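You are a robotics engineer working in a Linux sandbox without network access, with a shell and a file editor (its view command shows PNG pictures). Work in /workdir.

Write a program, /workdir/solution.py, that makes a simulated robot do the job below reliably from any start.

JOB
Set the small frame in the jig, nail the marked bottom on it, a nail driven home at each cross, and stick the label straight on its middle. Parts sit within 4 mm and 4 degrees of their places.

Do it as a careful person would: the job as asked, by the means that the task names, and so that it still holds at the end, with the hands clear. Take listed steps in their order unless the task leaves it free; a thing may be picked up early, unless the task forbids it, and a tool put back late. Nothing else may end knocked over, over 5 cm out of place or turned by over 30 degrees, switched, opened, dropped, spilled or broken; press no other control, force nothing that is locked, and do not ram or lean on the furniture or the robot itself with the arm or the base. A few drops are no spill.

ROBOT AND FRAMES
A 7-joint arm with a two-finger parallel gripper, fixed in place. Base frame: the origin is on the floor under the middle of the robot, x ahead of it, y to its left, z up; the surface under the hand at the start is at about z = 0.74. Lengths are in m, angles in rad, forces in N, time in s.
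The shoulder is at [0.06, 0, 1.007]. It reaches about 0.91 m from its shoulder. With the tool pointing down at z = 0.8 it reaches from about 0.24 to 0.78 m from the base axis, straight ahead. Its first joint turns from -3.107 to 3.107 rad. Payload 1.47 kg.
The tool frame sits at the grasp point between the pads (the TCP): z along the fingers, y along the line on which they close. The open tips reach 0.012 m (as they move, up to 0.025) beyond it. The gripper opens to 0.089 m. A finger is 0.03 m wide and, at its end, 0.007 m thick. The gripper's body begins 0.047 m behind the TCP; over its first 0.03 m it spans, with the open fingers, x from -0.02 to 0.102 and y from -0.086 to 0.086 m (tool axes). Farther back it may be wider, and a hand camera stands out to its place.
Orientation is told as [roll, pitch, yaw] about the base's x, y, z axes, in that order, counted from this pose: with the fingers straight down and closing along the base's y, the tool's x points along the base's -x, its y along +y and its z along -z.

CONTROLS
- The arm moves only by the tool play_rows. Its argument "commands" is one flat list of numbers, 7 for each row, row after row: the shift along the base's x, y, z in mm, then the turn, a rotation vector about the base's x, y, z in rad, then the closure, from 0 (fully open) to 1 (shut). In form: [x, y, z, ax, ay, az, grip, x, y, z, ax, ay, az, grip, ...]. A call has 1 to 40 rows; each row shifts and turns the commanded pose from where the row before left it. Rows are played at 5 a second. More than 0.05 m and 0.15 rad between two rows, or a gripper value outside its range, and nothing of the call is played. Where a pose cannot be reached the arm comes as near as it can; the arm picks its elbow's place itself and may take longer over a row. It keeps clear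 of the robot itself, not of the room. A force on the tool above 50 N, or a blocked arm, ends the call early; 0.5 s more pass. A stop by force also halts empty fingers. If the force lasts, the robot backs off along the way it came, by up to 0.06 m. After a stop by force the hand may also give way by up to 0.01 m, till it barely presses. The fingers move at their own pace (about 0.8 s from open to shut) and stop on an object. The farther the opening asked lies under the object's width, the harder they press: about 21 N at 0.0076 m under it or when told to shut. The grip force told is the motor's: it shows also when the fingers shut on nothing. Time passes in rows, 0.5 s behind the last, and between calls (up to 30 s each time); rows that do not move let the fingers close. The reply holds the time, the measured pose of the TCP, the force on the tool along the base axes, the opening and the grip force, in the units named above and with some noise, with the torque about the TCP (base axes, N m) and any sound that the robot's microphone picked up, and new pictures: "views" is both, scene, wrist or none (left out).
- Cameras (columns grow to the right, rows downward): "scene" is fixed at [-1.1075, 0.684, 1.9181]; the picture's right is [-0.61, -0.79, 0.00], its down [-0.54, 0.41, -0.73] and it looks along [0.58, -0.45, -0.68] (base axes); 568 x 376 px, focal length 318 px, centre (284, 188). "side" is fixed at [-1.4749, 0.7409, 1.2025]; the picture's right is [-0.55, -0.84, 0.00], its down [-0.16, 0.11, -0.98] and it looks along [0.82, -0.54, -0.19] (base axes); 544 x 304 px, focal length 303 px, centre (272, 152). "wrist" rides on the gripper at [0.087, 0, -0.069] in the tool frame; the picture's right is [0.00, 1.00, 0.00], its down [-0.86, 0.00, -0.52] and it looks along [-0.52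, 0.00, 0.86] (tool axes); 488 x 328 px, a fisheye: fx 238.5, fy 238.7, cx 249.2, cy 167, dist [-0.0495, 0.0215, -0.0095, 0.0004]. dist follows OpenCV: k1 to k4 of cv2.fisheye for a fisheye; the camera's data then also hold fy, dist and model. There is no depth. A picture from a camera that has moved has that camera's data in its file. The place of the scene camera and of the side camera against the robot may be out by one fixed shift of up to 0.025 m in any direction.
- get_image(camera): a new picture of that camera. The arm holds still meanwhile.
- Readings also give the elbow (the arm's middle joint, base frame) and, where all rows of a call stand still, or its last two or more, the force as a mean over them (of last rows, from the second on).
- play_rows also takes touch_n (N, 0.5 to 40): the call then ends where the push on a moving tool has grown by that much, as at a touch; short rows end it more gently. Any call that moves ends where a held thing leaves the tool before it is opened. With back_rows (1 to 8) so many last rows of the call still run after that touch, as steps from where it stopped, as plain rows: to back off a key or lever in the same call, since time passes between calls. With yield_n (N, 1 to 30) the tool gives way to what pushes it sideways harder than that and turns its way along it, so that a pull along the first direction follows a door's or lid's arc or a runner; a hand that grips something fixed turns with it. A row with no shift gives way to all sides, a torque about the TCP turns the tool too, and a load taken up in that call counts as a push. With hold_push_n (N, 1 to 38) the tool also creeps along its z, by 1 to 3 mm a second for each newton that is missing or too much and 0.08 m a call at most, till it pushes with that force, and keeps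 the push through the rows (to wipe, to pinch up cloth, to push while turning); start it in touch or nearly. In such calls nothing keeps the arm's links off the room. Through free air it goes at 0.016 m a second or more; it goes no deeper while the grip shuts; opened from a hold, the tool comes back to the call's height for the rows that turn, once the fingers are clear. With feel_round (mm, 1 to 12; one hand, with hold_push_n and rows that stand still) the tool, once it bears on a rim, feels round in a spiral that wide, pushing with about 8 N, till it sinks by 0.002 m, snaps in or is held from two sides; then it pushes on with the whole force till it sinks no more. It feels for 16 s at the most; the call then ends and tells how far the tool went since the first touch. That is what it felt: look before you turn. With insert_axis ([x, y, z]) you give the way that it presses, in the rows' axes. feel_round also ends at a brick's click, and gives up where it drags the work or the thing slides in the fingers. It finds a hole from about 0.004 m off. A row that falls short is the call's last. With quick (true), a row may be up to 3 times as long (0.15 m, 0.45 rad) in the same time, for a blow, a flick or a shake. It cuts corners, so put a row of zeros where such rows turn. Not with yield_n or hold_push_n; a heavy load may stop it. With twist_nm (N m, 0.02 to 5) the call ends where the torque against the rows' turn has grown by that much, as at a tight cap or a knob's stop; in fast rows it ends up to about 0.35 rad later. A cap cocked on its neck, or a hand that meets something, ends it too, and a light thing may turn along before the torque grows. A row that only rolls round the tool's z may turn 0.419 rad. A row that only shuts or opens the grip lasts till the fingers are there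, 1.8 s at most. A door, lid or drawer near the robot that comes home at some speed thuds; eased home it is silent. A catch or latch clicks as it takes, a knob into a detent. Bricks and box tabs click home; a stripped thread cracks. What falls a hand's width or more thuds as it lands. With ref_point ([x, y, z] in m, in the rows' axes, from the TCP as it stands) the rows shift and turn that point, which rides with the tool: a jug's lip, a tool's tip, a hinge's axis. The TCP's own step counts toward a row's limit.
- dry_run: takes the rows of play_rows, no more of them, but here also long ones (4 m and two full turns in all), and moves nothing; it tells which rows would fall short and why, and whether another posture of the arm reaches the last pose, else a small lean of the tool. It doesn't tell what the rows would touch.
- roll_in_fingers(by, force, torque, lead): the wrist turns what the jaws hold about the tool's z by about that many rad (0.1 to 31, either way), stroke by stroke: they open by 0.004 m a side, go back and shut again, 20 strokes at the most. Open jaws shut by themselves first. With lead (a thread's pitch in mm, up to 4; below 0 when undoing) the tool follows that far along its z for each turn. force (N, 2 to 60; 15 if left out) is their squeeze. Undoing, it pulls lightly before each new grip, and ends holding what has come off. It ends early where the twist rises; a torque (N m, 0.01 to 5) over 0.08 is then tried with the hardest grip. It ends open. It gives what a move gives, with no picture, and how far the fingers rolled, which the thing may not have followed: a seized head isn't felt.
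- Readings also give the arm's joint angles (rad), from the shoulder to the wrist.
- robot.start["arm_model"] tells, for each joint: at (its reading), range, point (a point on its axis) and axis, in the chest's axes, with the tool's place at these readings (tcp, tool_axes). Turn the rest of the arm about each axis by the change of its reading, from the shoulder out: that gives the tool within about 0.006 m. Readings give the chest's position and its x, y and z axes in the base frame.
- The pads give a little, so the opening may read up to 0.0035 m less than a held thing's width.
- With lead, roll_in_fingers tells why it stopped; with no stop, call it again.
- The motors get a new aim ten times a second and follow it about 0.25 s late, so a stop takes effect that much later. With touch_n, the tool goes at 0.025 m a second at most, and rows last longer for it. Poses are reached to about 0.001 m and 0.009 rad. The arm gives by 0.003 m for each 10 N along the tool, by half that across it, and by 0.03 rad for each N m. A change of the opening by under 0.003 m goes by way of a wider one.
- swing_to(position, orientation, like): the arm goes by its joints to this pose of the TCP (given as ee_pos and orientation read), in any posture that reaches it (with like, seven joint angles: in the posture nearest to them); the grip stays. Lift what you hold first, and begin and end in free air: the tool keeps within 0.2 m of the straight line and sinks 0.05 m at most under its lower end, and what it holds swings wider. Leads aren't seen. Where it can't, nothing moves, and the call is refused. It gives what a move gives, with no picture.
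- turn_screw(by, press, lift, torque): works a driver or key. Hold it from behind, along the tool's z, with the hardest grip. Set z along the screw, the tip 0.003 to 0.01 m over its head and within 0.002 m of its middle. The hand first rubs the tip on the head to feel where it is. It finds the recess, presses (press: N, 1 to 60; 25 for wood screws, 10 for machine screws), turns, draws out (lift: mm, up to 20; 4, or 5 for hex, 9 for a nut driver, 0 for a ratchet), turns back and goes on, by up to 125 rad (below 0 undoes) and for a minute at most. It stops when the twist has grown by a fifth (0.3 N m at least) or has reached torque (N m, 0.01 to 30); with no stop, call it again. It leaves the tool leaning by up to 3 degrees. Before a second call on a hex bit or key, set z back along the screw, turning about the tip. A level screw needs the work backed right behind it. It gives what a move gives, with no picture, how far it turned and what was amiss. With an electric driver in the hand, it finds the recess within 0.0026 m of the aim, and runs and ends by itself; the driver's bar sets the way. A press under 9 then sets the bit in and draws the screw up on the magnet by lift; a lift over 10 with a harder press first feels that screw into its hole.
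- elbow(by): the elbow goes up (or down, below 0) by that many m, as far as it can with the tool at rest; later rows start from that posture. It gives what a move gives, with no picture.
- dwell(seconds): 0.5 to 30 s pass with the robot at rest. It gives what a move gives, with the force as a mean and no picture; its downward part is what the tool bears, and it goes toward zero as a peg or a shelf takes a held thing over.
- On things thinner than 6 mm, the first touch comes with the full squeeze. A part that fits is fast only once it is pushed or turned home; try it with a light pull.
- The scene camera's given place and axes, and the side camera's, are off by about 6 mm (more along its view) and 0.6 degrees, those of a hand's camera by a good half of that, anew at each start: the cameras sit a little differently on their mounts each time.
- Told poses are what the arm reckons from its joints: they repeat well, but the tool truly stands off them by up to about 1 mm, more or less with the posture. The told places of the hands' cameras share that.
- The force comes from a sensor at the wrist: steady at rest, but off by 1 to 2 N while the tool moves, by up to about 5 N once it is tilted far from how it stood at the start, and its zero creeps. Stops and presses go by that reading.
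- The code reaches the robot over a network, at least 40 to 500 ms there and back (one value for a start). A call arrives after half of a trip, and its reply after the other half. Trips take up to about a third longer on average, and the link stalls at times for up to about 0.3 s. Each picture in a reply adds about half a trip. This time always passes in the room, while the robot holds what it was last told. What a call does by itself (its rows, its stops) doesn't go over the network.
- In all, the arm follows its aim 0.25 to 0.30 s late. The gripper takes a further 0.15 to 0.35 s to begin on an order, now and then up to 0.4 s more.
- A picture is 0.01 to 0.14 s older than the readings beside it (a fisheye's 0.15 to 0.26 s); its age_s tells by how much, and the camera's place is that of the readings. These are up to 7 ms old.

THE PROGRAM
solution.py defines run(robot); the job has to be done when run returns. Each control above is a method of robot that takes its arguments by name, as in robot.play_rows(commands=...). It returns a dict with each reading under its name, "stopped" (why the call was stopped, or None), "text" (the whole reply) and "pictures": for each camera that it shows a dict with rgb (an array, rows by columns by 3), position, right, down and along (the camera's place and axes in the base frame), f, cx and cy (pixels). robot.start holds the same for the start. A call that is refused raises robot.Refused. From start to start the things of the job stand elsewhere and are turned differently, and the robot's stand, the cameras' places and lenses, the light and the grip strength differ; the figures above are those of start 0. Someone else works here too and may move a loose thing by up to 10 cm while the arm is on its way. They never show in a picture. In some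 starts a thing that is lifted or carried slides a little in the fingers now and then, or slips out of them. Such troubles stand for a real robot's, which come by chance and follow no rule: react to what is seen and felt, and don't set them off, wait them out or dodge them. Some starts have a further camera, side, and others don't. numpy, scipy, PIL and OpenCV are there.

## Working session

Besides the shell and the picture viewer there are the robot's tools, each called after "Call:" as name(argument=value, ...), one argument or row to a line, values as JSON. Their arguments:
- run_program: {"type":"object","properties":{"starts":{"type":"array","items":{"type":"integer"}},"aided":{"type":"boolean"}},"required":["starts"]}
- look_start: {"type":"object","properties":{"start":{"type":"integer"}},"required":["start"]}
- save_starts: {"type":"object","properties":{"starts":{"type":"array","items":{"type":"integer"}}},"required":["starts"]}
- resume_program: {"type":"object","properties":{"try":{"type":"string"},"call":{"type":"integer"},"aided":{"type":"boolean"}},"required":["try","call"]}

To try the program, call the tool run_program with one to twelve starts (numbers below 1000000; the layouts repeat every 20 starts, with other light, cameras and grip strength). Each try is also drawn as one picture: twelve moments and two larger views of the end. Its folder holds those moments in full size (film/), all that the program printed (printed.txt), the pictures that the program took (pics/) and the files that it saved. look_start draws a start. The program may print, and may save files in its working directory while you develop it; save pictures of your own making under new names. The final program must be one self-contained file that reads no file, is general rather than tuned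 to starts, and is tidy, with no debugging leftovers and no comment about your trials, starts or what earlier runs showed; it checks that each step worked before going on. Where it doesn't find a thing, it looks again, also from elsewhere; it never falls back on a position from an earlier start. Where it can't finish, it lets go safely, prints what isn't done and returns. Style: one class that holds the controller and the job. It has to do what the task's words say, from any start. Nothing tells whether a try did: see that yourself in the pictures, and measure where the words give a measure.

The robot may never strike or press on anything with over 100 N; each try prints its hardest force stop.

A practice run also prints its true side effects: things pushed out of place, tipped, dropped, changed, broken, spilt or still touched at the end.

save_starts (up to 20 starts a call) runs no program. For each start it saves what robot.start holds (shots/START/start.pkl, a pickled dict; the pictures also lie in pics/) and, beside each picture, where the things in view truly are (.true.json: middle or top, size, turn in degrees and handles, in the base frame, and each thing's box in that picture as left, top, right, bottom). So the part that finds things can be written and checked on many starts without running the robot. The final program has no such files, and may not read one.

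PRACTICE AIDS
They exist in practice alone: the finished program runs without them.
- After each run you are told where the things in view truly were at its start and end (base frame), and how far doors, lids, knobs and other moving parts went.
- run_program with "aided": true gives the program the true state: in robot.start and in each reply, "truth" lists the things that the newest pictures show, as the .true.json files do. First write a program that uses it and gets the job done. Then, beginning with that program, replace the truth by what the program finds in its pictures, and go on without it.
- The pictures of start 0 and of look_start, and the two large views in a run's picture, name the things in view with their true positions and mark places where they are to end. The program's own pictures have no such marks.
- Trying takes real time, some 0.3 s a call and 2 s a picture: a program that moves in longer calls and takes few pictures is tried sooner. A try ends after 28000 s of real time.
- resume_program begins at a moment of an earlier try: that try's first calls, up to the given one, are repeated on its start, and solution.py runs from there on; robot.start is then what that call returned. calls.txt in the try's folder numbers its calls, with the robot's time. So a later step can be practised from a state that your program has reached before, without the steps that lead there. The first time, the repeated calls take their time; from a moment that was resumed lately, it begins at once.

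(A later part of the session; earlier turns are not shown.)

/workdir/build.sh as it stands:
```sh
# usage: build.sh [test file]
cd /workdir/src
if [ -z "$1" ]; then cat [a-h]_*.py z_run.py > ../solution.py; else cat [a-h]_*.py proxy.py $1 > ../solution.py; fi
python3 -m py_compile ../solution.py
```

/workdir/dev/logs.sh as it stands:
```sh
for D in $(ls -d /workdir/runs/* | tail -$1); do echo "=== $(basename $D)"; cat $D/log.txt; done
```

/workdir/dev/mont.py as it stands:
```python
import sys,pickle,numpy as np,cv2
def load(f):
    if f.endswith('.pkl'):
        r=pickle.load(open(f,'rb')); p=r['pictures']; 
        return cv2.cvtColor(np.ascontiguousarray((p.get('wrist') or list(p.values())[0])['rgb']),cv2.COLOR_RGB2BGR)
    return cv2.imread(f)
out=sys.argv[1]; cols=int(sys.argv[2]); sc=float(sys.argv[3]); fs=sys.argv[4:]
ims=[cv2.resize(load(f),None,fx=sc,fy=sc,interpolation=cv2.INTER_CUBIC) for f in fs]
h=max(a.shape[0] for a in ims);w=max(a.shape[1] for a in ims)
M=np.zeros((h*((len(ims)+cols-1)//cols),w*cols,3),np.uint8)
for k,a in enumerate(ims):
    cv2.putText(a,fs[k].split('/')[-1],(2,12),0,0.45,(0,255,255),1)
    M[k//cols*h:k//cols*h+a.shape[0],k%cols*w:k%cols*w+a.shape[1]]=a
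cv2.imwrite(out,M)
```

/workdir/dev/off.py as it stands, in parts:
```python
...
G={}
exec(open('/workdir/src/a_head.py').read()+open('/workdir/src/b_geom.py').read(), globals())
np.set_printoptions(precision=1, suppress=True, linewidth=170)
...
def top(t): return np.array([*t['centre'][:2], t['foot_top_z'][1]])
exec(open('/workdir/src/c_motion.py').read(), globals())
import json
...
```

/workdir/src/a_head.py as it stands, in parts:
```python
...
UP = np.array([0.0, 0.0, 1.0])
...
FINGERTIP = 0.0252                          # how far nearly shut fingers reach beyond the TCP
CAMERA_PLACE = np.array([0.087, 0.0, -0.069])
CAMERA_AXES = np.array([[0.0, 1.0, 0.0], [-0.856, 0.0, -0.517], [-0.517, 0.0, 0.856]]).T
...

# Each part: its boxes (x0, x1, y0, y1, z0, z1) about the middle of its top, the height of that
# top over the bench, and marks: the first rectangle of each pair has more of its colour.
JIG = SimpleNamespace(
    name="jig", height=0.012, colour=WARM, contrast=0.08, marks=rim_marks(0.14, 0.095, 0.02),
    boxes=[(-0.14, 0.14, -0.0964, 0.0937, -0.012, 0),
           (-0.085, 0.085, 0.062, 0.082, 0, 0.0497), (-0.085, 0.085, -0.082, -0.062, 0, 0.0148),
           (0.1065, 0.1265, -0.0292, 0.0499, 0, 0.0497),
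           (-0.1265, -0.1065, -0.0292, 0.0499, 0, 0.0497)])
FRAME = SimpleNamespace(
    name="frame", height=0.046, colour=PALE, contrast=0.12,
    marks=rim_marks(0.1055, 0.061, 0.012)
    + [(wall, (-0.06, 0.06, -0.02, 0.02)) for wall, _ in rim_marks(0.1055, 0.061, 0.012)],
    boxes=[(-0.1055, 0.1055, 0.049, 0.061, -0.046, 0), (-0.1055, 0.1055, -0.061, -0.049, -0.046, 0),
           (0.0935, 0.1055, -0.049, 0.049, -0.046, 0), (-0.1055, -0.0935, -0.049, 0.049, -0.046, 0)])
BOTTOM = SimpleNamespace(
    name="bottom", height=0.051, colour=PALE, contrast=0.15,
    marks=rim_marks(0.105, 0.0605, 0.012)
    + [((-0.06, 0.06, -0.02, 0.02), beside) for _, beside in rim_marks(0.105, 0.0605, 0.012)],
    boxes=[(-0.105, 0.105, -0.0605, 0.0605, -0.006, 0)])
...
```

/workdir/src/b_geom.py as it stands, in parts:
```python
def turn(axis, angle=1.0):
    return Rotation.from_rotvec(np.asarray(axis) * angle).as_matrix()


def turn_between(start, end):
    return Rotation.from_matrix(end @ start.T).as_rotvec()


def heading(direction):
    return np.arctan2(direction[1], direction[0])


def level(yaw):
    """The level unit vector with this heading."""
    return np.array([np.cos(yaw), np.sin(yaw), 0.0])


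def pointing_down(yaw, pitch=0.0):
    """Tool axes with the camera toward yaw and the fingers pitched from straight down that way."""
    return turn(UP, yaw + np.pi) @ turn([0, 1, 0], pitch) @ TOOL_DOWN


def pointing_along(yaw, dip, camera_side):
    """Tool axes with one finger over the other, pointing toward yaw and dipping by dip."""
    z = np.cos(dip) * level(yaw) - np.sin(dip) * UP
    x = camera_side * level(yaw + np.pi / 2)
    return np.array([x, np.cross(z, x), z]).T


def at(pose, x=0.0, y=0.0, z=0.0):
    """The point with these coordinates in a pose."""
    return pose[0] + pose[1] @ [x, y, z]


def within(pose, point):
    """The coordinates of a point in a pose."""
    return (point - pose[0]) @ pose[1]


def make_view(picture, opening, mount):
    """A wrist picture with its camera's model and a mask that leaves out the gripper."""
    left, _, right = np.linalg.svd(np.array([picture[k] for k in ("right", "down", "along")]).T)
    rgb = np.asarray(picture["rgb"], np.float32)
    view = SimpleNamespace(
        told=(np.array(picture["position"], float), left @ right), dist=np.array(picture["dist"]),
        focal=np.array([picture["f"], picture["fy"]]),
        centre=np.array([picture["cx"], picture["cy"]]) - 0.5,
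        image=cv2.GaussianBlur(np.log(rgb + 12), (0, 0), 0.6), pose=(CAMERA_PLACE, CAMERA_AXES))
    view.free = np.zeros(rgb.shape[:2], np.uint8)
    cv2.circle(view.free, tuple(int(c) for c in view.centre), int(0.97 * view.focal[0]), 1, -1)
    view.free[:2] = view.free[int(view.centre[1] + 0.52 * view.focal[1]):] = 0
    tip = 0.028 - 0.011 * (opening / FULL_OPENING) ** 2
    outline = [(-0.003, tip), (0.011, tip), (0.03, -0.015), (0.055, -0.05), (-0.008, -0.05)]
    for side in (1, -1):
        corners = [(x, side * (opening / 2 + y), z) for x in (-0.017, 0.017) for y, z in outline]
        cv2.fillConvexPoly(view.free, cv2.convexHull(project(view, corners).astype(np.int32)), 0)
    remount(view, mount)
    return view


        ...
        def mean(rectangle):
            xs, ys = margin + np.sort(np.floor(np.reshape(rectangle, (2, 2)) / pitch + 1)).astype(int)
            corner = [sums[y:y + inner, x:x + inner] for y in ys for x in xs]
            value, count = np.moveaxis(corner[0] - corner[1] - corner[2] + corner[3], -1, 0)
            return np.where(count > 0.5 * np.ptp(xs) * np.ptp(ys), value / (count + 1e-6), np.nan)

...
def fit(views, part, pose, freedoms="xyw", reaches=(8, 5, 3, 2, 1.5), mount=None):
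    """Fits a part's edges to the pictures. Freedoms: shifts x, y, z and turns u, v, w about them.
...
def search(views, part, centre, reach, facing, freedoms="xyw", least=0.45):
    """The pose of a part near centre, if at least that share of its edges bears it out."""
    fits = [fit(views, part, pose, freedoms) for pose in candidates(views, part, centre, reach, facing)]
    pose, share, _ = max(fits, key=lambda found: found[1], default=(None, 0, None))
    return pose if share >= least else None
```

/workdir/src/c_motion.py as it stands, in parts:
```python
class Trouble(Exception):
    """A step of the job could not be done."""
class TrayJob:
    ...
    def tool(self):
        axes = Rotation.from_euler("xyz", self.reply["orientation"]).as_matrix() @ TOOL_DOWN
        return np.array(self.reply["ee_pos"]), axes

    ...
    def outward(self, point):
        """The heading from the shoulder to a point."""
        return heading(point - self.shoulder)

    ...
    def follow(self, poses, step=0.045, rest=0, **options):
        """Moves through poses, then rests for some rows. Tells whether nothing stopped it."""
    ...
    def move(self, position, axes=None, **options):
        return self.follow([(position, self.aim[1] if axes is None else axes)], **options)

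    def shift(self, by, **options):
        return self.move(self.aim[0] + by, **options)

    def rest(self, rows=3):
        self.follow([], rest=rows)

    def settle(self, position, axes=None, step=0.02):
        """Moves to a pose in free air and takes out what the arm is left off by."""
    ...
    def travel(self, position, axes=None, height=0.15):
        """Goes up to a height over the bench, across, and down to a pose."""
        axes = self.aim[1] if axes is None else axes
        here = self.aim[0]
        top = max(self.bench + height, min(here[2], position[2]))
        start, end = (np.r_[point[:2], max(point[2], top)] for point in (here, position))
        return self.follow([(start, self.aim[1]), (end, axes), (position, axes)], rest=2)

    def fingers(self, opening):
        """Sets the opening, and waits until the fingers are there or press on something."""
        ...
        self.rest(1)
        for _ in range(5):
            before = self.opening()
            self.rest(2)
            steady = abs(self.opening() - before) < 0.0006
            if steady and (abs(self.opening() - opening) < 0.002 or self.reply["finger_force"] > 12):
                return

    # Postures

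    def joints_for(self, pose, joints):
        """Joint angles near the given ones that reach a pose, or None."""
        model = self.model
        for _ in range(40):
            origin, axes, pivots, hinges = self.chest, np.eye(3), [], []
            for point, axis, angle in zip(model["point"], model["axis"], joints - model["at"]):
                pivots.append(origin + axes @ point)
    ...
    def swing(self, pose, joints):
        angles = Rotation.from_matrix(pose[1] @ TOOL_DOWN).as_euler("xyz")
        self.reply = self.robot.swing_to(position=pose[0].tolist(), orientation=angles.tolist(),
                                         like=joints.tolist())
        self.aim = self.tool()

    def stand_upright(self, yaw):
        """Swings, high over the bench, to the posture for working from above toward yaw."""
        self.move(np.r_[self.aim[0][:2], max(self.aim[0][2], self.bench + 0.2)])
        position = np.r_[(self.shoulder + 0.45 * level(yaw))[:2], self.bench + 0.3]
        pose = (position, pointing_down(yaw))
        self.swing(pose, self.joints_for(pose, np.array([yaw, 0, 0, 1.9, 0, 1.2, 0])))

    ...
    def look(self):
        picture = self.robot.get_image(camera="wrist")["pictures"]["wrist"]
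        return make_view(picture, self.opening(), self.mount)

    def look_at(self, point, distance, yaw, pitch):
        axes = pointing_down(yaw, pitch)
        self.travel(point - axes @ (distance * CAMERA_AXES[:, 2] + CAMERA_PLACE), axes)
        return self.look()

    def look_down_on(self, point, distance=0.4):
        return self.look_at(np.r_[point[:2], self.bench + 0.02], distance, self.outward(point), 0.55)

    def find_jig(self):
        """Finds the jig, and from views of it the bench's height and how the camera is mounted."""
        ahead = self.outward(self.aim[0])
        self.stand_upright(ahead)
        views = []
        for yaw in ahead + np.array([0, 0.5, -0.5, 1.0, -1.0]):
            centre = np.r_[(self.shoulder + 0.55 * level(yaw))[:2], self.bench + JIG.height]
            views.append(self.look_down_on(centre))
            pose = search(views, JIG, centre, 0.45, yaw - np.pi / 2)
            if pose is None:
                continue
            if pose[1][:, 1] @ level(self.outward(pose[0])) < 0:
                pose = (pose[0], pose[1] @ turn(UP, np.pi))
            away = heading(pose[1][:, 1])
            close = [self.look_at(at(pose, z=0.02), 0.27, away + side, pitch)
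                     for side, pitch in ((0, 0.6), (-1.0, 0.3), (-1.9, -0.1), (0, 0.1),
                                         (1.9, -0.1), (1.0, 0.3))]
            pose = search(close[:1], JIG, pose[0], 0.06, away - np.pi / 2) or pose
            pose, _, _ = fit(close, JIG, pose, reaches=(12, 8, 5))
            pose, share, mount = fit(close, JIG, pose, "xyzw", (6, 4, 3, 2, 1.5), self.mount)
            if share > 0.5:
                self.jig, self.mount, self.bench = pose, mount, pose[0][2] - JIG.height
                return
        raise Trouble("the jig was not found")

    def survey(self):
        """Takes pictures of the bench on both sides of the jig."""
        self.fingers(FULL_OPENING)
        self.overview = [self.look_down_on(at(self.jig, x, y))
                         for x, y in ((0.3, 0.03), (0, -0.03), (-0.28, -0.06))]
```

```bash
cd /workdir; for d in runs/03[0-8]*; do echo "== $d $(tail -3 $d/solution.py | tr '\n' ' ' | cut -c1-200)"; done; cat runs/036_start260/log.txt runs/037_start260/log.txt 2>/dev/null | cut -c1-110 | head -70
```

```text
== runs/030_start260 def run(robot):     b=B(robot); b.brief=lambda *a:None; b.truth=lambda *a:None     test(b,[(0.003,0.3,0),(0.003,0.4,0),(0.002,0.45,1),(0.004,0.25,1),(0.003,0.35,3),(0.014,0,0)]) 
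== runs/031_start260 def run(robot):     b=B(robot); b.brief=lambda *a:None; b.truth=lambda *a:None     test(b,[(0.003,0.45,13),(0.003,0.6,13),(0.004,0.45,13),(0.004,0.6,15),(0.002,0.5,16),(0.005,0.5,13)]) 
== runs/032_start260 def run(robot):     b=B(robot); b.brief=lambda *a:None; b.truth=lambda *a:None     test(b,[(0.003,0.2,0.002,13),(0.003,0.28,0.001,13),(0.003,0.15,0.003,13),(0.002,0.3,0.002,13),(0.004,0.12,0.002,13),(
== runs/033_start260     b=B(robot); b.brief=lambda *a:None; b.truth=lambda *a:None     p=[(7.5,2.2),(9,3),(9.5,3.2),(13,3.5),(16,4),(19,4.5)]     test(b,[(0.0035,p,3,[]),(0.0035,p[:-1],5,[]),(0.0035,p+[(22,5)],3,[]),(0.0
== runs/034_start260 def run(robot):     b=B(robot); b.brief=lambda *a:None; b.truth=lambda *a:None     test(b,[(0.012,[[1]*9]),(0.012,[[3]*3]),(0.012,[[9]]),(0.004,[[17]]),(0.004,[[3]]*6),(0.004,[[6]]*3)]) 
== runs/035_start260     for w in (0.012,0.008,0.005,0.012,0.004,0.012,0.002,0.0,0.004,0.0,0.006):         b.fingers(gw(w),3); log(w,b.last['gripper_width'],b.last['finger_force'])     test(b,[(0.004,0.45,[12,14,15],3,0),
== runs/036_start260     for w in (0.022,0.018,0.015,0.012,0.008,0.0):         f(0.04); log(f(w))     f(0.05); b.go(H+Z*0.1,R) 
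== runs/037_start260 def run(robot):     b=B(robot); b.brief=lambda *a:None; b.truth=lambda *a:None     test(b,[(0.004,0.7,10,[12,14,15],3,0),(0.005,0.7,10,[14,-17,18,21],3,0),(0.005,0.8,10,[-17,15,20],3,0)],2) 
== runs/038_start260         for k in range(8):             b.play([[*(-v*0.25*(k>0))[:2],-1.0,0,0,0,1]]*2+[[0,0,0,0,0,0,1]]*2); log(k,st(b,C),ns(b,P))         b.sync(); b.fingers(gw(0.014),2);  b.sync(); b.go(b.p+Z*0.04)
5.0:5.1/0.0(1.8s) 5.0:5.1/0.0(1.4s)
4.5:4.7/0.0(1.8s) 4.5:4.7/0.1(1.4s)
4.0:3.5/0.1(1.8s) 4.0:3.5/0.1(1.3s)
3.5:3.5/0.0(1.8s) 3.5:3.5/0.2(1.4s)
3.0:3.1/16.8(1.6s) 3.0:3.1/16.9(1.4s)
2.0:3.1/16.8(2.4s) 2.0:3.1/16.7(1.4s)
1.0:3.1/17.1(1.7s) 1.0:3.1/16.7(1.4s)
0.0:3.1/16.9(1.8s) 3.0:3.1/7.2(1.3s) 3.0:3.1/7.1(1.4s)
0.0:3.1/17.1(1.8s) 3.5:3.1/5.4(1.4s) 3.5:3.1/5.3(1.3s)
0.0:3.1/17.2(1.8s) 4.0:3.1/3.9(1.3s) 4.0:3.1/3.8(1.4s)
0.0:3.1/17.1(2.0s) 4.5:3.1/1.8(1.4s) 4.5:3.1/2.2(1.3s)
0.0:3.1/17.2(2.0s) 5.0:3.1/2.0(1.3s) 5.0:3.1/1.7(1.4s)
0.0:3.1/17.2(1.8s) 6.0:6.6/0.1(1.9s) 6.0:6.6/0.0(1.3s)
0.0:3.1/16.9(1.8s)
0.5:3.1/16.9(0.8s)
1.0:3.1/17.5(0.8s)
1.5:3.1/16.7(0.7s)
2.0:3.1/9.0(1.3s)
2.5:3.1/8.7(0.8s)
3.0:3.1/7.0(1.3s)
3.5:3.1/7.1(0.8s)
4.0:3.1/3.5(1.3s)
4.5:3.1/3.5(0.7s)
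5.0:3.1/2.2(1.3s)
5.5:4.7/0.0(1.5s)
22.0:21.8/0.2(1.9s)
18.0:20.3/6.4(2.3s)
15.0:20.3/15.5(2.0s)
12.0:20.3/19.6(2.3s)
8.0:20.3/19.9(2.0s)
0.0:20.3/19.5(1.9s)
--- 0.004 0.7 10 [12, 14, 15] 3 0
load th0.00 h(-1.6,0.0) L4.2 F(0.0,-0.1,6.2) w3.1 g16.7 n(-1.6,-0.7) t1 z0.804 
tilt th0.06 h(-3.8,0.1) L4.8 F(1.0,-0.1,6.6) w3.5 g17.7 n(-2.4,-0.2) t6 z0.804 
tilt th0.15 h(-4.7,0.3) L4.9 F(2.2,-0.0,9.3) w3.9 g17.1 n(-2.4,-0.2) t7 z0.803 
tilt th0.25 h(-5.1,0.2) L5.0 F(3.3,-0.3,8.8) w4.3 g18.0 n(-3.3,0.3) t8 z0.803 
tilt th0.35 h(-0.5,-1.0) L14.7 F(0.2,-0.5,4.6) w3.1 g8.9 n(-6.0,-0.5) t23 z0.801 
tilt th0.45 h(-0.2,0.6) L18.5 F(1.6,-0.1,3.9) w3.1 g10.1 n(-6.9,0.0) t25 z0.801 
tilt th0.55 h(1.4,0.2) L23.2 F(1.6,-0.0,4.2) w3.1 g8.8 n(-8.2,-0.3) t33 z0.801 
tilt th0.66 h(1.1,0.3) L25.1 F(3.8,-0.0,7.1) w3.1 g9.4 n(-10.5,-0.2) t38 z0.801 
tilt th0.70 h(0.4,0.3) L25.8 F(3.9,-0.0,7.7) w3.1 g8.6 n(-12.7,-0.1) t41 z0.802 
ready th0.70 h(-0.2,0.1) L26.0 F(4.9,0.3,9.9) w3.1 g8.7 n(-14.1,-0.5) t41 z0.802 
12 th0.70 h(-0.2,0.2) L26.0 F(3.3,-0.1,10.5) w3.1 g9.1 n(-14.1,-0.5) t41 z0.802 
14 th0.71 h(0.1,0.2) L26.2 F(4.8,-0.2,13.3) w3.1 g9.2 n(-14.1,-0.5) t41 z0.802 
15 th0.71 h(0.1,0.2) L26.2 F(5.7,-0.2,14.7) w3.1 g8.2 n(-14.1,-0.5) t41 z0.802 
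hold th0.71 h(0.1,0.2) L26.2 F(5.7,-0.2,14.7) w3.1 g8.8 n(-14.1,-0.5) t41 z0.802 
rel th0.69 h(-32.4,-0.7) L-11.8 F(-0.2,0.0,0.1) w30.0 g0.0 n(-10.7,3.4) t83 z0.801 
--- 0.005 0.7 10 [14, -17, 18, 21] 3 0
load th0.00 h(-2.1,0.2) L5.9 F(0.1,-0.1,6.7) w3.1 g17.2 n(-1.1,-0.6) t2 z0.804 
tilt th0.05 h(-3.4,0.1) L6.2 F(2.5,-0.0,7.6) w3.5 g17.5 n(-1.9,0.0) t5 z0.804 
tilt th0.15 h(-3.7,-0.4) L7.0 F(3.1,0.1,8.9) w3.5 g16.9 n(-3.9,-1.0) t3 z0.804 
tilt th0.25 h(-3.4,0.2) L10.5 F(0.9,0.0,3.5) w3.1 g17.4 n(-6.9,0.1) t15 z0.802 
tilt th0.35 h(-3.9,0.2) L11.7 F(3.8,-0.1,7.9) w3.1 g16.9 n(-8.3,-0.1) t17 z0.801 
tilt th0.45 h(-1.3,-0.3) L16.8 F(1.5,0.1,4.2) w3.1 g8.8 n(-8.3,-0.1) t24 z0.801 
tilt th0.55 h(0.2,0.6) L21.6 F(1.6,0.4,3.9) w3.1 g8.7 n(-9.1,0.5) t33 z0.801 
tilt th0.65 h(1.7,0.0) L24.6 F(2.4,0.4,5.5) w3.1 g9.1 n(-10.5,0.3) t39 z0.801 
tilt th0.70 h(1.5,0.4) L26.1 F(2.2,-0.1,7.2) w3.1 g8.9 n(-12.7,0.7) t42 z0.801 
ready th0.70 h(1.2,0.4) L26.2 F(4.4,0.2,9.1) w3.1 g8.9 n(-13.3,-0.1) t42 z0.801 
14 th0.71 h(1.2,0.4) L26.5 F(5.9,0.5,13.9) w3.1 g9.3 n(-13.3,-0.1) t42 z0.801 
sq th0.71 h(1.2,0.4) L26.5 F(5.9,0.7,13.9) w3.1 g16.7 n(-13.3,-0.1) t42 z0.801 
18 th0.71 h(1.3,0.4) L26.6 F(5.8,-0.3,16.1) w3.1 g16.8 n(-13.3,-0.1) t43 z0.801 
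21 th0.72 h(1.5,0.3) L26.8 F(5.8,0.9,19.7) w3.1 g16.9 n(-13.3,-0.1) t43 z0.801 
hold th0.72 h(1.5,0.3) L26.8 F(5.8,0.9,19.6) w3.1 g17.3 n(-13.3,-0.1) t43 z0.801 
rel th0.70 h(-27.8,0.2) L-6.1 F(-0.2,0.3,0.4) w30.0 g0.3 n(-9.3,1.9) t83 z0.801 
--- 0.005 0.8 10 [-17, 15, 20] 3 0
ready th0.80 h(-0.6,0.4) L26.9 F(4.8,0.6,9.1) w3.1 g9.2 none 
sq th0.80 h(-0.3,0.4) L27.1 F(4.0,0.5,8.8) w3.1 g16.8 none 
15 th0.81 h(-0.1,0.4) L27.3 F(3.6,1.0,13.1) w3.1 g17.4 none 
20 th0.82 h(0.3,0.5) L27.6 F(5.4,0.6,18.9) w3.1 g16.4 none 
hold th0.82 h(0.2,0.6) L27.6 F(5.2,0.8,18.9) w3.1 g17.6 none 
```

```bash
cd /workdir; python3 - <<'EOF'
s=open('src/c_motion.py').read()
i=s.index('    # Postures')
s=s[:i]+'''    def touch(self, by, force=1.5, step=0.001):
        """Moves slowly by this much at most. Tells whether the tool met something on the way."""
        met = not self.shift(by, step=step, touch_n=force)
        self.rest(2)
        return met

    def feel_height(self, point, axes):
        """The height of the surface near a point, felt with the shut fingertips."""
        self.travel(point + (FINGERTIP + 0.007) * UP, axes, height=0.1)
        if not self.touch(-0.014 * UP):
            raise Trouble("a surface is not where it was seen")
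        height = self.tool()[0][2] - FINGERTIP
        self.shift(0.02 * UP)
        return height

'''+s[i:s.index('    def look_down_on')]+'''    def look_down_on(self, point, distance=0.4):
        return self.look_at(np.r_[point[:2], self.bench + 0.02], distance, self.outward(point), 0.55)

    def survey(self):
        """Pictures of the bench on both sides of the jig."""
        return [self.look_down_on(at(self.jig, x, y))
                for x, y in ((0.3, 0.03), (0, -0.03), (-0.28, -0.06))]

    def find_jig(self):
        """Finds the jig, and from views of it the bench's height and how the camera is mounted."""
        ahead = self.outward(self.aim[0])
        self.stand_upright(ahead)
        self.fingers(0)
        for yaw in ahead + np.array([0, 0.5, -0.5, -1.0, 1.0, 1.5, -1.5]):
            centre = np.r_[(self.shoulder + 0.5 * level(yaw))[:2], self.bench + JIG.height]
            self.jig = search([self.look_down_on(centre)], JIG, centre, 0.3, yaw - np.pi / 2, "xyzw", 0.55)
            if self.jig is None:
                continue
            away = heading(self.jig[1][:, 1])
            views = [self.look_at(at(self.jig, x, 0, 0.02), 0.27, away + side, pitch)
                     for x, side, pitch in ((0, 0, 0.6), (0.1, -1.0, 0.3), (0, -1.9, -0.1),
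                                            (0, 0, 0.1), (0, 1.9, -0.1), (-0.1, 1.0, 0.3))]
            self.overview = self.survey()
            pose, share, mount = fit(views + self.overview, JIG, self.jig, "xyzw",
                                     (10, 8, 6, 4, 3, 2, 1.5), self.mount)
            if share > 0.6:
                self.jig, self.mount, self.bench = pose, mount, pose[0][2] - JIG.height
                return
        raise Trouble("the jig was not found")

    def spot(self, views, part, near, reach, raised=0.0):
        """The level pose of a part that the views show near a point, or None."""
        centre = np.r_[near[:2], self.bench + part.height + raised]
        return search(views, part, centre, reach, heading(self.jig[1][:, 0]), "xyzw")

    def locate(self, part, near=None, raised=0.0):
        """Looks at a part from two sides, and searches the bench if it is not where expected."""
        for attempt in range(3):
            if near is None or attempt:
                if attempt:
                    self.overview = self.survey()
                rough = self.spot(self.overview, part, self.jig[0], 0.55)
                if rough is None:
                    continue
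                near, raised = rough[0], 0.0
            target = np.r_[near[:2], self.bench + part.height + raised]
            views = [self.look_at(target, 0.21, self.outward(near) + side, 0.25) for side in (0.7, -0.7)]
            pose = self.spot(views, part, near, 0.11, raised)
            if pose is not None:
                return fit(views, part, pose, "xyzuvw", (3, 2, 1.5))[0]
        raise Trouble(f"the {part.name} was not found")
'''
open('src/c_motion.py','w').write(s)
s=open('src/b_geom.py').read()
s=s.replace('''def make_view(''','''def combine(pose, local):
    """A pose that is given in another one."""
    return at(pose, *local[0]), pose[1] @ local[1]


def relative(pose, other):
    """The other pose as seen from the first."""
    return within(pose, other[0]), pose[1].T @ other[1]


def make_view(''')
open('src/b_geom.py','w').write(s)
s=open('src/a_head.py').read()
s=s.replace('''# Each part:''','''POCKET = (0.1065, 0.062)                    # half the room between the jig's stops
STOP_HEIGHT = 0.0497
SEAT = 0.0012                               # how far the work's middle lies beyond the pocket's

# Each part:''')
open('src/a_head.py','w').write(s)
EOF
cat > src/d_parts.py <<'EOF'

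    # The frame

    def is_seated(self, pose, height):
        """Whether a part lies square and level in the jig, with its top this high over the plate."""
        position, axes = relative(self.jig, pose)
        return (np.all(np.abs(position - [0, 0, height]) < [0.0025, 0.003, 0.003])
                and np.linalg.norm(turn_between(np.eye(3), axes)) < 0.025)

    def set_frame(self):
        frame = self.locate(FRAME)
        for _ in range(5):
            held = self.take_frame(frame)
            if held is not None:
                self.lower_frame(held)
            self.fingers(0.03)
            self.shift(0.07 * UP)
            self.fingers(0)
            frame = (self.locate(FRAME, frame[0]) if held is None
                     else self.locate(FRAME, self.jig[0], JIG.height))
            if self.is_seated(frame, FRAME.height):
                return
        raise Trouble("the frame does not sit in the jig")

    def take_frame(self, frame):
        """Lifts the frame by its near wall. Returns the tool's pose in the frame's, or None."""
        hold = (np.array([0, -0.055, FINGERTIP - 0.025]), pointing_down(0))
        self.fingers(0.04)
        for _ in range(4):
            position, axes = combine(frame, hold)
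            self.travel(position + 0.05 * UP, axes)
            raised = frame[0][2] - self.bench - FRAME.height
            seen = self.spot([self.look()], FRAME, frame[0], 0.12, raised)
            if seen is None:
                return None
            if np.linalg.norm((seen[0] - frame[0])[:2]) < 0.005:
                break
            frame = (np.r_[seen[0][:2], frame[0][2]], seen[1])
        if not self.move(position, step=0.005, touch_n=4, rest=2):
            return None
        self.fingers(0)
        if not 0.008 < self.opening() < 0.016:
            return None
        grip = relative(self.tool(), frame)
        self.move(np.r_[self.aim[0][:2], self.jig[0][2] + STOP_HEIGHT + 0.06], step=0.02)
        self.move(*self.carrying((at(self.jig, 0, -0.006, STOP_HEIGHT + 0.066), self.jig[1]), grip),
                  step=0.025, rest=3)
        if self.opening() < 0.008:
            return None
        view = self.look()
        fits = [fit([view], FRAME, combine(self.tool(), (grip[0] + [0, 0, slid], grip[1])), "xyzuvw",
                    (12, 8, 5, 3, 2, 1.5)) for slid in (0, 0.006, 0.012, 0.018)]
        return relative(self.tool(), max(fits, key=lambda found: found[1])[0])

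    @staticmethod
    def carrying(pose, grip):
        """The tool's pose that gives a held part this pose."""
        axes = pose[1] @ grip[1].T
        return pose[0] - axes @ grip[0], axes

    def lower_frame(self, grip):
        """Dips one end between the stops, feels for the stop there, levels and lowers the frame."""
        along, away, _ = self.jig[1].T
        corner = np.array([FRAME.boxes[0][1], 0, -FRAME.height])
        grip = (at(grip, *corner), grip[1])
        start = at(self.jig, POCKET[0] - 0.005, -0.006, STOP_HEIGHT)
        tilted = self.jig[1] @ turn([0, 1, 0], 0.07)
        self.settle(*self.carrying((start + 0.008 * UP, tilted), grip))
        self.touch(-0.014 * UP, 3, 0.002)
        self.touch(0.009 * along, 1.5, 0.0005)
        corner = combine(self.tool(), grip)[0] - 0.001 * along
        self.aim = self.tool()
        self.move(*self.carrying((corner, self.jig[1]), grip), step=0.002)
        self.touch(-0.02 * UP, 4, 0.003)
        self.touch(0.012 * away, 3)
        self.shift(-0.001 * away)
        self.touch(-0.032 * UP, 5, 0.002)

    # The bottom

    def lay_bottom(self):
        bottom = self.locate(BOTTOM)
        for _ in range(3):
            laid = self.carry_bottom(bottom)
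            self.stand_upright(self.outward(self.aim[0]))
            self.fingers(0)
            bottom = (self.locate(BOTTOM, self.jig[0], 0.013) if laid
                      else self.locate(BOTTOM, bottom[0]))
            if np.linalg.norm(within(self.jig, bottom[0])[:2]) < 0.05:
                return self.square_bottom(bottom)
        raise Trouble("the bottom could not be brought to the jig")

    def carry_bottom(self, bottom):
        """Takes the bottom by its near edge and lets it down on the frame, far edge first."""
        width, thickness, depth = 2 * BOTTOM.boxes[0][3], -BOTTOM.boxes[0][4], 0.025

        def holding(edge, yaw, dip):
            axes = pointing_along(yaw, dip, 1)
            return edge + (depth - FINGERTIP) * axes[:, 2], axes

        yaw = heading(bottom[1][:, 1])
        joints = np.array([self.outward(bottom[0]) + 0.2, 0.1, 0.2, 2.1, -1.5, 0.8, 0.45])
        self.stand_upright(self.outward(bottom[0]))
        self.swing((at(bottom, 0, -0.13, 0.21), pointing_along(yaw, 0.5, 1)), joints)
        self.fingers(0.022)
        for _ in range(3):
            yaw = heading(bottom[1][:, 1])
            edge = at(bottom, 0, -width / 2, -thickness / 2)
            position, axes = holding(edge + 0.004 * UP, yaw, 0.3)
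            self.move(position - 0.045 * level(yaw) + 0.08 * UP, axes, rest=2)
            seen = self.spot([self.look()], BOTTOM, bottom[0], 0.12)
            if seen is None or np.linalg.norm((seen[0] - bottom[0])[:2]) < 0.008:
                break
            bottom = (np.r_[seen[0][:2], bottom[0][2]], seen[1])
        self.settle(position - 0.045 * level(yaw))
        if self.move(position, step=0.005, touch_n=3):
            self.move(*holding(edge + width * np.sin(0.13) * UP, yaw, 0.13), step=0.003)
            self.fingers(0)
        if not 0.003 < self.opening() < 0.01:
            self.fingers(0.022)
            self.move(position - 0.045 * level(yaw), step=0.01)
            self.shift(0.12 * UP)
            return False

        yaw, dip = heading(self.jig[1][:, 1]), 0.7
        rim = at(self.jig, 0, POCKET[1] - 0.024, FRAME.height)
        slope = pointing_along(yaw, dip, 1)
        near = rim - width * slope[:, 2] + thickness / 2 * np.cross(slope[:, 2], slope[:, 0]) * -1
        self.shift(0.05 * UP, step=0.01)
        self.move(*holding(np.r_[self.aim[0][:2], near[2] + 0.035], yaw, dip), step=0.02)
        self.move(*holding(near + 0.03 * UP, yaw, dip), step=0.025, rest=2)
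        if self.opening() < 0.003:
            return False
        self.touch(-0.04 * UP, 1.5, 0.002)
        self.let_down(rim, yaw, dip, width, depth)
        return True

    def let_down(self, rim, yaw, dip, width, depth):
        """With the far edge on the rim, lowers the near edge on the lower finger and draws it out."""
        axes = pointing_along(yaw, dip, 1)
        under = -np.sin(dip) * level(yaw) - np.cos(dip) * UP
        start = self.tool()[0]
        self.aim = self.tool()

        def near_edge(angle):
            return width * (np.sin(angle) * UP - np.cos(angle) * level(yaw))

        opening = 0.034
        self.fingers(opening)
        base = start - near_edge(dip) - (opening - 0.006) / 2 * under
        self.follow([(base + near_edge(angle), axes) for angle in np.linspace(dip - 0.12, -0.03, 8)],
                    step=0.004)
        self.shift(-0.035 * level(yaw), step=0.005)
        self.shift(0.1 * UP)

    def square_bottom(self, bottom):
        """Pushes the bottom off an end stop and against the far stop, and feels that it lies flat."""
        along, away, _ = self.jig[1].T
        axes = pointing_down(heading(away))
        top = FRAME.height - BOTTOM.boxes[0][4]
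        for _ in range(4):
            x, y, _ = within(self.jig, bottom[0])
            if abs(x) > 0.002:
                side = np.sign(x)
                self.travel(at(self.jig, x + side * 0.125, y, STOP_HEIGHT + 0.0015 + FINGERTIP), axes, 0.11)
                self.touch(-side * along * (abs(x) + 0.0125), 6, 0.002)
                self.shift(0.003 * side * along + 0.02 * UP)
            self.travel(at(self.jig, 0, y - 0.088, top - 0.008 + FINGERTIP), axes, 0.11)
            self.touch((0.02 - y) * away, 5, 0.002)
            self.shift(-0.005 * away)
            heights = [self.feel_height(at(self.jig, x, 0, top), axes) for x in (-0.08, 0.08)]
            bottom = self.locate(BOTTOM, self.jig[0], 0.013)
            if self.is_seated(bottom, top) and np.ptp(heights) < 0.0018:
                self.bottom = (np.r_[bottom[0][:2], np.mean(heights)], turn(UP, heading(bottom[1][:, 0])))
                return
        raise Trouble("the bottom does not lie square on the frame")
EOF
cat > src/t_parts.py <<'EOF'
def run(robot):
    job, px = start(robot)
    job.find_jig(); job.set_frame(); job.lay_bottom()
EOF
bash build.sh t_parts.py
```

```text
(no output)
```

Call:
run_program(
  starts=[9],
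  aided=true,
)

```text
start 9: the program crashed; ended at 31 s after 18 calls; force stops 0; side effects: none; picture: runs/061_start9/film.png
truly, at the start (base frame, m): small frame middle [0.357, 0.413, 0.763], turned 80.0 degrees; marked bottom middle [0.538, 0.37, 0.788], turned -90.0 degrees; paper label middle [0.542, -0.237, 0.816], turned -76.0 degrees; leaflet middle [0.753, 0.108, 0.873], turned -95.0 degrees; label feeder middle [0.593, -0.224, 0.777], turned -76.0 degrees; peen hammer middle [0.328, -0.238, 0.788], turned -90.0 degrees
truly, at the end (base frame, m): small frame middle [0.357, 0.413, 0.763], turned 80.0 degrees; marked bottom middle [0.538, 0.37, 0.788], turned -90.0 degrees; paper label middle [0.542, -0.237, 0.816], turned -76.0 degrees; peen hammer middle [0.328, -0.238, 0.788], turned -90.0 degrees
Traceback (most recent call last):
  File "solution.py", line 748, in run
    job.find_jig(); job.set_frame(); job.lay_bottom()
    ~~~~~~~~~~~~^^
  File "solution.py", line 475, in find_jig
    raise Trouble("the jig was not found")
<run_path>.Trouble: the jig was not found
```

```bash
cd /workdir; bash dev/logs.sh 1 | grep -v "find_jig\|survey" | sed 's/ q\[.*\] stopped in row/ STOP/; s/the force on the tool changed.*/touch/' | cut -c1-130
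```

```text
=== 061_start9
   fit jig (773.7,28.5,779.4) y-106.5 t0.0 share 0.26 
   search jig None
   search jig None
   search jig None
   search jig None
   search jig None
   search jig None
   search jig None
```

```bash
cd /workdir; python3 dev/mont.py /tmp/a.png 3 0.8 $(ls runs/061_start9/pics/*wrist.png | sed -n 2,4p)
```

```text
(no output)
```

View /tmp/a.png

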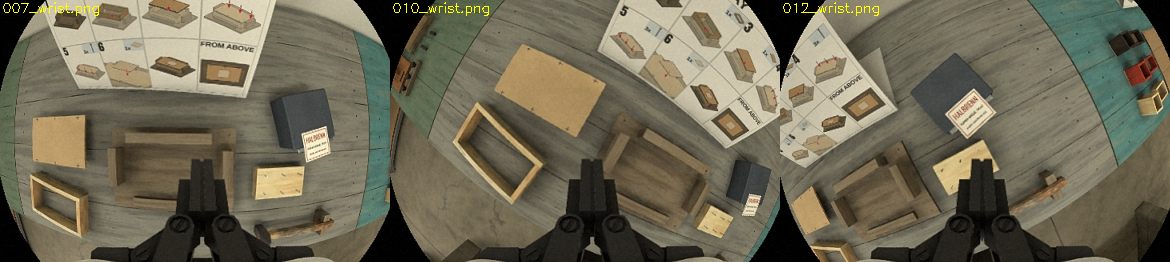

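```bash
cd /workdir; python3 - <<'EOF'
s=open('src/c_motion.py').read()
s=s.replace('''        axes = pointing_down(yaw, pitch)
        self.travel(point - axes @ (distance * CAMERA_AXES[:, 2] + CAMERA_PLACE), axes)''','''        """A picture with the point a little above its middle, clear of the fingers."""
        axes = pointing_down(yaw, pitch)
        self.travel(point - axes @ (distance * level(-0.25)[[2, 1, 0]] @ CAMERA_AXES.T + CAMERA_PLACE), axes)''')
s=s.replace('distance * level(-0.25)[[2, 1, 0]] @ CAMERA_AXES.T','CAMERA_AXES @ [0, -0.25 * distance, distance]')
s=s.replace('''        return self.look_at(np.r_[point[:2], self.bench + 0.02], distance, self.outward(point), 0.55)''','''        pitch = np.clip(2.5 * (np.linalg.norm((point - self.shoulder)[:2]) - 0.47), 0.1, 0.7)
        return self.look_at(point, distance, self.outward(point), pitch)''')
s=s.replace('def look_down_on(self, point, distance=0.4)','def look_down_on(self, point, distance=0.38)')
s=s.replace('''((0, 0, 0.6), (0.1, -1.0, 0.3), (0, -1.9, -0.1),
                                            (0, 0, 0.1), (0, 1.9, -0.1), (-0.1, 1.0, 0.3))]''','''((0, 0, 0.45), (0.1, -1.0, 0.2), (0, -1.9, -0.2),
                                            (0, 0, -0.1), (0, 1.9, -0.2), (-0.1, 1.0, 0.2))]''')
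s=s.replace('''            views = [self.look_at(target, 0.21, self.outward(near) + side, 0.25) for side in (0.7, -0.7)]''','''            across = level(self.outward(near) + np.pi / 2)
            views = [self.look_down_on(target + side * across, 0.22) for side in (0.06, -0.06)]''')
open('src/c_motion.py','w').write(s)
EOF
cat > dev/l.sh <<'EOF'
# compact log of the last run; $1: extra grep -v pattern
bash /workdir/dev/logs.sh ${2:-1} | grep -v "find_jig\|survey${1:+\|$1}" | sed 's/ q\[.*\] stopped in row/ STOP/; s/: the force on the tool changed.*/ touch/; s/get_image//' | cut -c1-130
EOF
bash build.sh t_parts.py
```

```text
(no output)
```

Call:
run_program(
  starts=[9],
  aided=true,
)

```text
start 9: the program crashed; ended at 159 s after 93 calls; force stops 0; side effects: none; picture: runs/062_start9/film.png
truly, at the start (base frame, m): small frame middle [0.357, 0.413, 0.763], turned 80.0 degrees; marked bottom middle [0.538, 0.37, 0.788], turned -90.0 degrees; paper label middle [0.542, -0.237, 0.816], turned -76.0 degrees; leaflet middle [0.753, 0.108, 0.873], turned -95.0 degrees; label feeder middle [0.593, -0.224, 0.777], turned -76.0 degrees; peen hammer middle [0.328, -0.238, 0.788], turned -90.0 degrees
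truly, at the end (base frame, m): small frame middle [0.357, 0.413, 0.763], turned 80.0 degrees; marked bottom middle [0.538, 0.37, 0.788], turned -90.0 degrees; paper label middle [0.542, -0.237, 0.816], turned -76.0 degrees
Traceback (most recent call last):
  File "solution.py", line 751, in run
    job.find_jig(); job.set_frame(); job.lay_bottom()
                    ~~~~~~~~~~~~~^^
  File "solution.py", line 523, in set_frame
    raise Trouble("the frame does not sit in the jig")
<run_path>.Trouble: the frame does not sit in the jig
```

```bash
cd /workdir; bash dev/l.sh
```

```text
=== 062_start9
   fit jig (477.8,68.8,755.9) y-89.9 t0.0 share 0.81 
   search jig (477.8,68.8,755.9) y-89.9 t0.0
   fit jig (-1.4,0.1,751.0) y-0.1 t0.0 share 0.83 [-0.872  -1.6676  4.3328  1.7543 -0.7333 -0.201 ]
   fit frame (-342.5,-120.6,784.8) y-10.2 t0.0 share 0.90 
   fit frame (226.0,-97.8,776.1) y76.6 t0.0 share 0.24 
   fit frame (281.3,-105.3,770.0) y-61.3 t0.0 share 0.26 
   search frame (-342.5,-120.6,784.8) y-10.2 t0.0
25 locate<set_frame t44 T(-346.3,-188.1,929.8) F(-0.4,-0.2,-0.2) w0.0 g20
26 locate<set_frame   | frame(-342.8,-120.6,763.0) y170 t0 | bottom(-299.7,60.4,788.0) y-0 t0 | label(307.3,63.9,816.0) y14 t0
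27 locate<set_frame t47 T(-281.6,-97.0,930.2) F(0.2,0.3,0.2) w0.0 g20
28 locate<set_frame   | frame(-342.8,-120.6,763.0) y170 t0 | bottom(-299.7,60.4,788.0) y-0 t0 | label(307.3,63.9,816.0) y14 t0
   fit frame (-342.9,-120.7,784.8) y-10.2 t0.0 share 0.92 
   search frame (-342.9,-120.7,784.8) y-10.2 t0.0
   fit frame (-342.9,-120.6,784.8) y-10.2 t0.1 share 0.93 
29 take_frame<set_frame t49 T(-281.6,-97.1,930.1) F(-0.1,-0.1,0.2) w40.0 g0
30 take_frame<set_frame t50 T(-281.6,-97.1,930.1) F(-0.0,-0.1,0.2) w40.0 g0
31 take_frame<set_frame t55 T(-353.6,-175.1,835.7) F(-0.2,-0.1,-0.2) w40.0 g0
32 take_frame<set_frame   | frame(-342.8,-120.6,763.0) y170 t0 | bottom(-299.7,60.4,788.0) y-0 t0 | label(307.3,63.9,816.0) y14 t0
   search frame None
33 set_frame t57 T(-353.6,-175.2,835.8) F(0.0,-0.2,0.2) w30.0 g0
34 set_frame t58 T(-353.6,-175.2,835.8) F(0.0,-0.3,0.2) w30.0 g0
35 set_frame t59 T(-353.2,-175.7,906.1) F(-0.1,-0.3,0.3) w30.0 g0
36 set_frame t60 T(-353.4,-175.7,906.1) F(-0.2,-0.1,-0.1) w0.0 g23
37 set_frame t61 T(-353.4,-175.7,906.0) F(-0.3,-0.0,-0.1) w0.0 g22
38 locate<set_frame t67 T(-347.5,-187.8,931.2) F(-0.1,-0.2,0.1) w0.0 g22
39 locate<set_frame   | frame(-342.8,-120.6,763.0) y170 t0 | bottom(-299.7,60.4,788.0) y-0 t0 | label(307.3,63.9,816.0) y14 t0
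40 locate<set_frame t69 T(-282.2,-97.2,931.2) F(-0.2,0.2,0.0) w0.0 g22
41 locate<set_frame   | frame(-342.8,-120.6,763.0) y170 t0 | bottom(-299.7,60.4,788.0) y-0 t0 | label(307.3,63.9,816.0) y14 t0
   fit frame (-342.8,-120.5,784.4) y-10.2 t0.0 share 0.94 
   search frame (-342.8,-120.5,784.4) y-10.2 t0.0
   fit frame (-342.9,-120.5,784.3) y-10.2 t0.2 share 0.94 
42 take_frame<set_frame t71 T(-282.3,-97.2,931.2) F(-0.4,-0.2,0.0) w40.0 g0
43 take_frame<set_frame t72 T(-282.3,-97.2,931.2) F(-0.4,-0.2,0.1) w40.0 g0
44 take_frame<set_frame t78 T(-353.0,-175.0,836.9) F(-0.4,-0.0,0.1) w40.0 g0
45 take_frame<set_frame   | frame(-342.8,-120.6,763.0) y170 t0 | bottom(-299.7,60.4,788.0) y-0 t0 | label(307.3,63.9,816.0) y14 t0
   search frame None
46 set_frame t79 T(-352.9,-175.2,836.7) F(-0.1,0.0,0.3) w30.0 g0
47 set_frame t80 T(-352.9,-175.2,836.7) F(-0.1,0.0,0.2) w30.0 g0
48 set_frame t81 T(-352.3,-174.6,906.7) F(-0.1,0.4,0.2) w30.0 g0
49 set_frame t83 T(-352.6,-175.5,906.8) F(-0.2,0.1,0.1) w0.0 g23
50 set_frame t84 T(-352.6,-175.5,906.8) F(-0.1,0.1,0.2) w0.0 g22
51 locate<set_frame t89 T(-346.2,-187.5,932.1) F(-0.2,0.1,0.1) w0.0 g23
52 locate<set_frame   | frame(-342.8,-120.6,763.0) y170 t0 | bottom(-299.7,60.4,788.0) y-0 t0 | label(307.3,63.9,816.0) y14 t0
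53 locate<set_frame t92 T(-280.7,-96.9,931.9) F(0.0,0.1,0.2) w0.0 g23
54 locate<set_frame   | frame(-342.8,-120.6,763.0) y170 t0 | bottom(-299.7,60.4,788.0) y-0 t0 | label(307.3,63.9,816.0) y14 t0
   fit frame (-342.9,-120.5,784.4) y-10.2 t0.0 share 0.94 
   search frame (-342.9,-120.5,784.4) y-10.2 t0.0
   fit frame (-343.0,-120.5,784.4) y-10.2 t0.3 share 0.94 
55 take_frame<set_frame t94 T(-280.8,-96.9,931.9) F(0.1,-0.1,0.2) w40.0 g0
56 take_frame<set_frame t95 T(-280.8,-96.9,931.9) F(-0.0,-0.2,0.1) w40.0 g0
57 take_frame<set_frame t100 T(-353.5,-175.3,838.1) F(-0.4,0.2,-0.1) w40.0 g0
58 take_frame<set_frame   | frame(-342.8,-120.6,763.0) y170 t0 | bottom(-299.7,60.4,788.0) y-0 t0 | label(307.3,63.9,816.0) y14 t0
   search frame None
59 set_frame t102 T(-353.6,-175.4,838.2) F(-0.1,-0.0,0.3) w30.0 g0
60 set_frame t103 T(-353.6,-175.4,838.2) F(-0.1,-0.0,0.3) w30.0 g0
61 set_frame t104 T(-352.9,-174.7,908.4) F(0.2,0.6,0.2) w30.0 g0
62 set_frame t105 T(-353.1,-174.6,908.3) F(0.0,0.1,0.1) w0.0 g23
63 set_frame t106 T(-353.1,-174.6,908.3) F(-0.1,0.2,0.1) w0.0 g23
64 locate<set_frame t112 T(-347.1,-187.5,933.0) F(-0.1,-0.1,0.0) w0.0 g22
65 locate<set_frame   | frame(-342.8,-120.6,763.0) y170 t0 | bottom(-299.7,60.4,788.0) y-0 t0 | label(307.3,63.9,816.0) y14 t0
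66 locate<set_frame t114 T(-282.3,-96.9,932.6) F(0.2,0.2,0.1) w0.0 g23
67 locate<set_frame   | frame(-342.8,-120.6,763.0) y170 t0 | bottom(-299.7,60.4,788.0) y-0 t0 | label(307.3,63.9,816.0) y14 t0
   fit frame (-342.7,-120.6,784.4) y-10.2 t0.0 share 0.94 
   search frame (-342.7,-120.6,784.4) y-10.2 t0.0
   fit frame (-342.8,-120.5,784.4) y-10.2 t0.2 share 0.94 
68 take_frame<set_frame t116 T(-282.3,-96.9,932.6) F(-0.1,0.1,0.2) w40.0 g0
69 take_frame<set_frame t117 T(-282.3,-96.9,932.6) F(-0.1,0.1,0.2) w40.0 g0
70 take_frame<set_frame t122 T(-352.3,-174.7,839.4) F(-0.4,0.1,-0.2) w40.0 g0
71 take_frame<set_frame   | frame(-342.8,-120.6,763.0) y170 t0 | bottom(-299.7,60.4,788.0) y-0 t0 | label(307.3,63.9,816.0) y14 t0
   search frame None
72 set_frame t124 T(-352.1,-174.6,839.4) F(-0.4,-0.1,-0.0) w30.0 g0
73 set_frame t125 T(-352.1,-174.6,839.4) F(-0.3,-0.1,-0.1) w30.0 g0
74 set_frame t126 T(-352.0,-175.5,908.0) F(0.1,-0.1,-0.3) w30.0 g0
75 set_frame t127 T(-352.3,-175.3,908.3) F(-0.1,-0.2,0.1) w0.0 g22
76 set_frame t128 T(-352.3,-175.3,908.3) F(-0.2,-0.2,0.1) w0.0 g23
77 locate<set_frame t134 T(-345.9,-187.3,934.0) F(-0.1,-0.1,-0.0) w0.0 g23
78 locate<set_frame   | frame(-342.8,-120.6,763.0) y170 t0 | bottom(-299.7,60.4,788.0) y-0 t0 | label(307.3,63.9,816.0) y14 t0
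79 locate<set_frame t136 T(-281.1,-96.6,934.0) F(0.2,0.1,0.2) w0.0 g22
80 locate<set_frame   | frame(-342.8,-120.6,763.0) y170 t0 | bottom(-299.7,60.4,788.0) y-0 t0 | label(307.3,63.9,816.0) y14 t0
   fit frame (-342.9,-120.7,784.4) y-10.2 t0.0 share 0.93 
   search frame (-342.9,-120.7,784.4) y-10.2 t0.0
   fit frame (-343.0,-120.6,784.4) y-10.2 t0.3 share 0.94 
81 take_frame<set_frame t138 T(-281.2,-96.6,934.0) F(-0.2,-0.3,0.3) w40.0 g0
82 take_frame<set_frame t139 T(-281.2,-96.6,934.0) F(-0.2,-0.2,0.3) w40.0 g0
83 take_frame<set_frame t145 T(-353.6,-174.4,839.6) F(-0.1,-0.0,-0.0) w40.0 g0
84 take_frame<set_frame   | frame(-342.8,-120.6,763.0) y170 t0 | bottom(-299.7,60.4,788.0) y-0 t0 | label(307.3,63.9,816.0) y14 t0
   search frame None
85 set_frame t146 T(-353.6,-174.5,839.7) F(0.2,-0.2,0.2) w30.0 g0
86 set_frame t147 T(-353.6,-174.5,839.7) F(0.3,-0.2,0.1) w30.0 g0
87 set_frame t148 T(-353.2,-174.5,910.7) F(0.4,-0.1,0.3) w30.0 g0
88 set_frame t150 T(-353.5,-174.3,909.4) F(-0.2,-0.2,0.1) w0.0 g23
89 set_frame t151 T(-353.5,-174.3,909.4) F(-0.1,-0.3,0.1) w0.0 g22
90 locate<set_frame t156 T(-346.9,-187.3,935.1) F(-0.2,-0.0,0.1) w0.0 g22
91 locate<set_frame   | frame(-342.8,-120.6,763.0) y170 t0 | bottom(-299.7,60.4,788.0) y-0 t0 | label(307.3,63.9,816.0) y14 t0
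92 locate<set_frame t159 T(-281.4,-97.1,935.0) F(0.1,0.2,0.2) w0.0 g24
93 locate<set_frame   | frame(-342.8,-120.6,763.0) y170 t0 | bottom(-299.7,60.4,788.0) y-0 t0 | label(307.3,63.9,816.0) y14 t0
   fit frame (-342.9,-120.7,784.3) y-10.2 t0.0 share 0.94 
   search frame (-342.9,-120.7,784.3) y-10.2 t0.0
   fit frame (-343.0,-120.6,784.3) y-10.2 t0.3 share 0.94 
```

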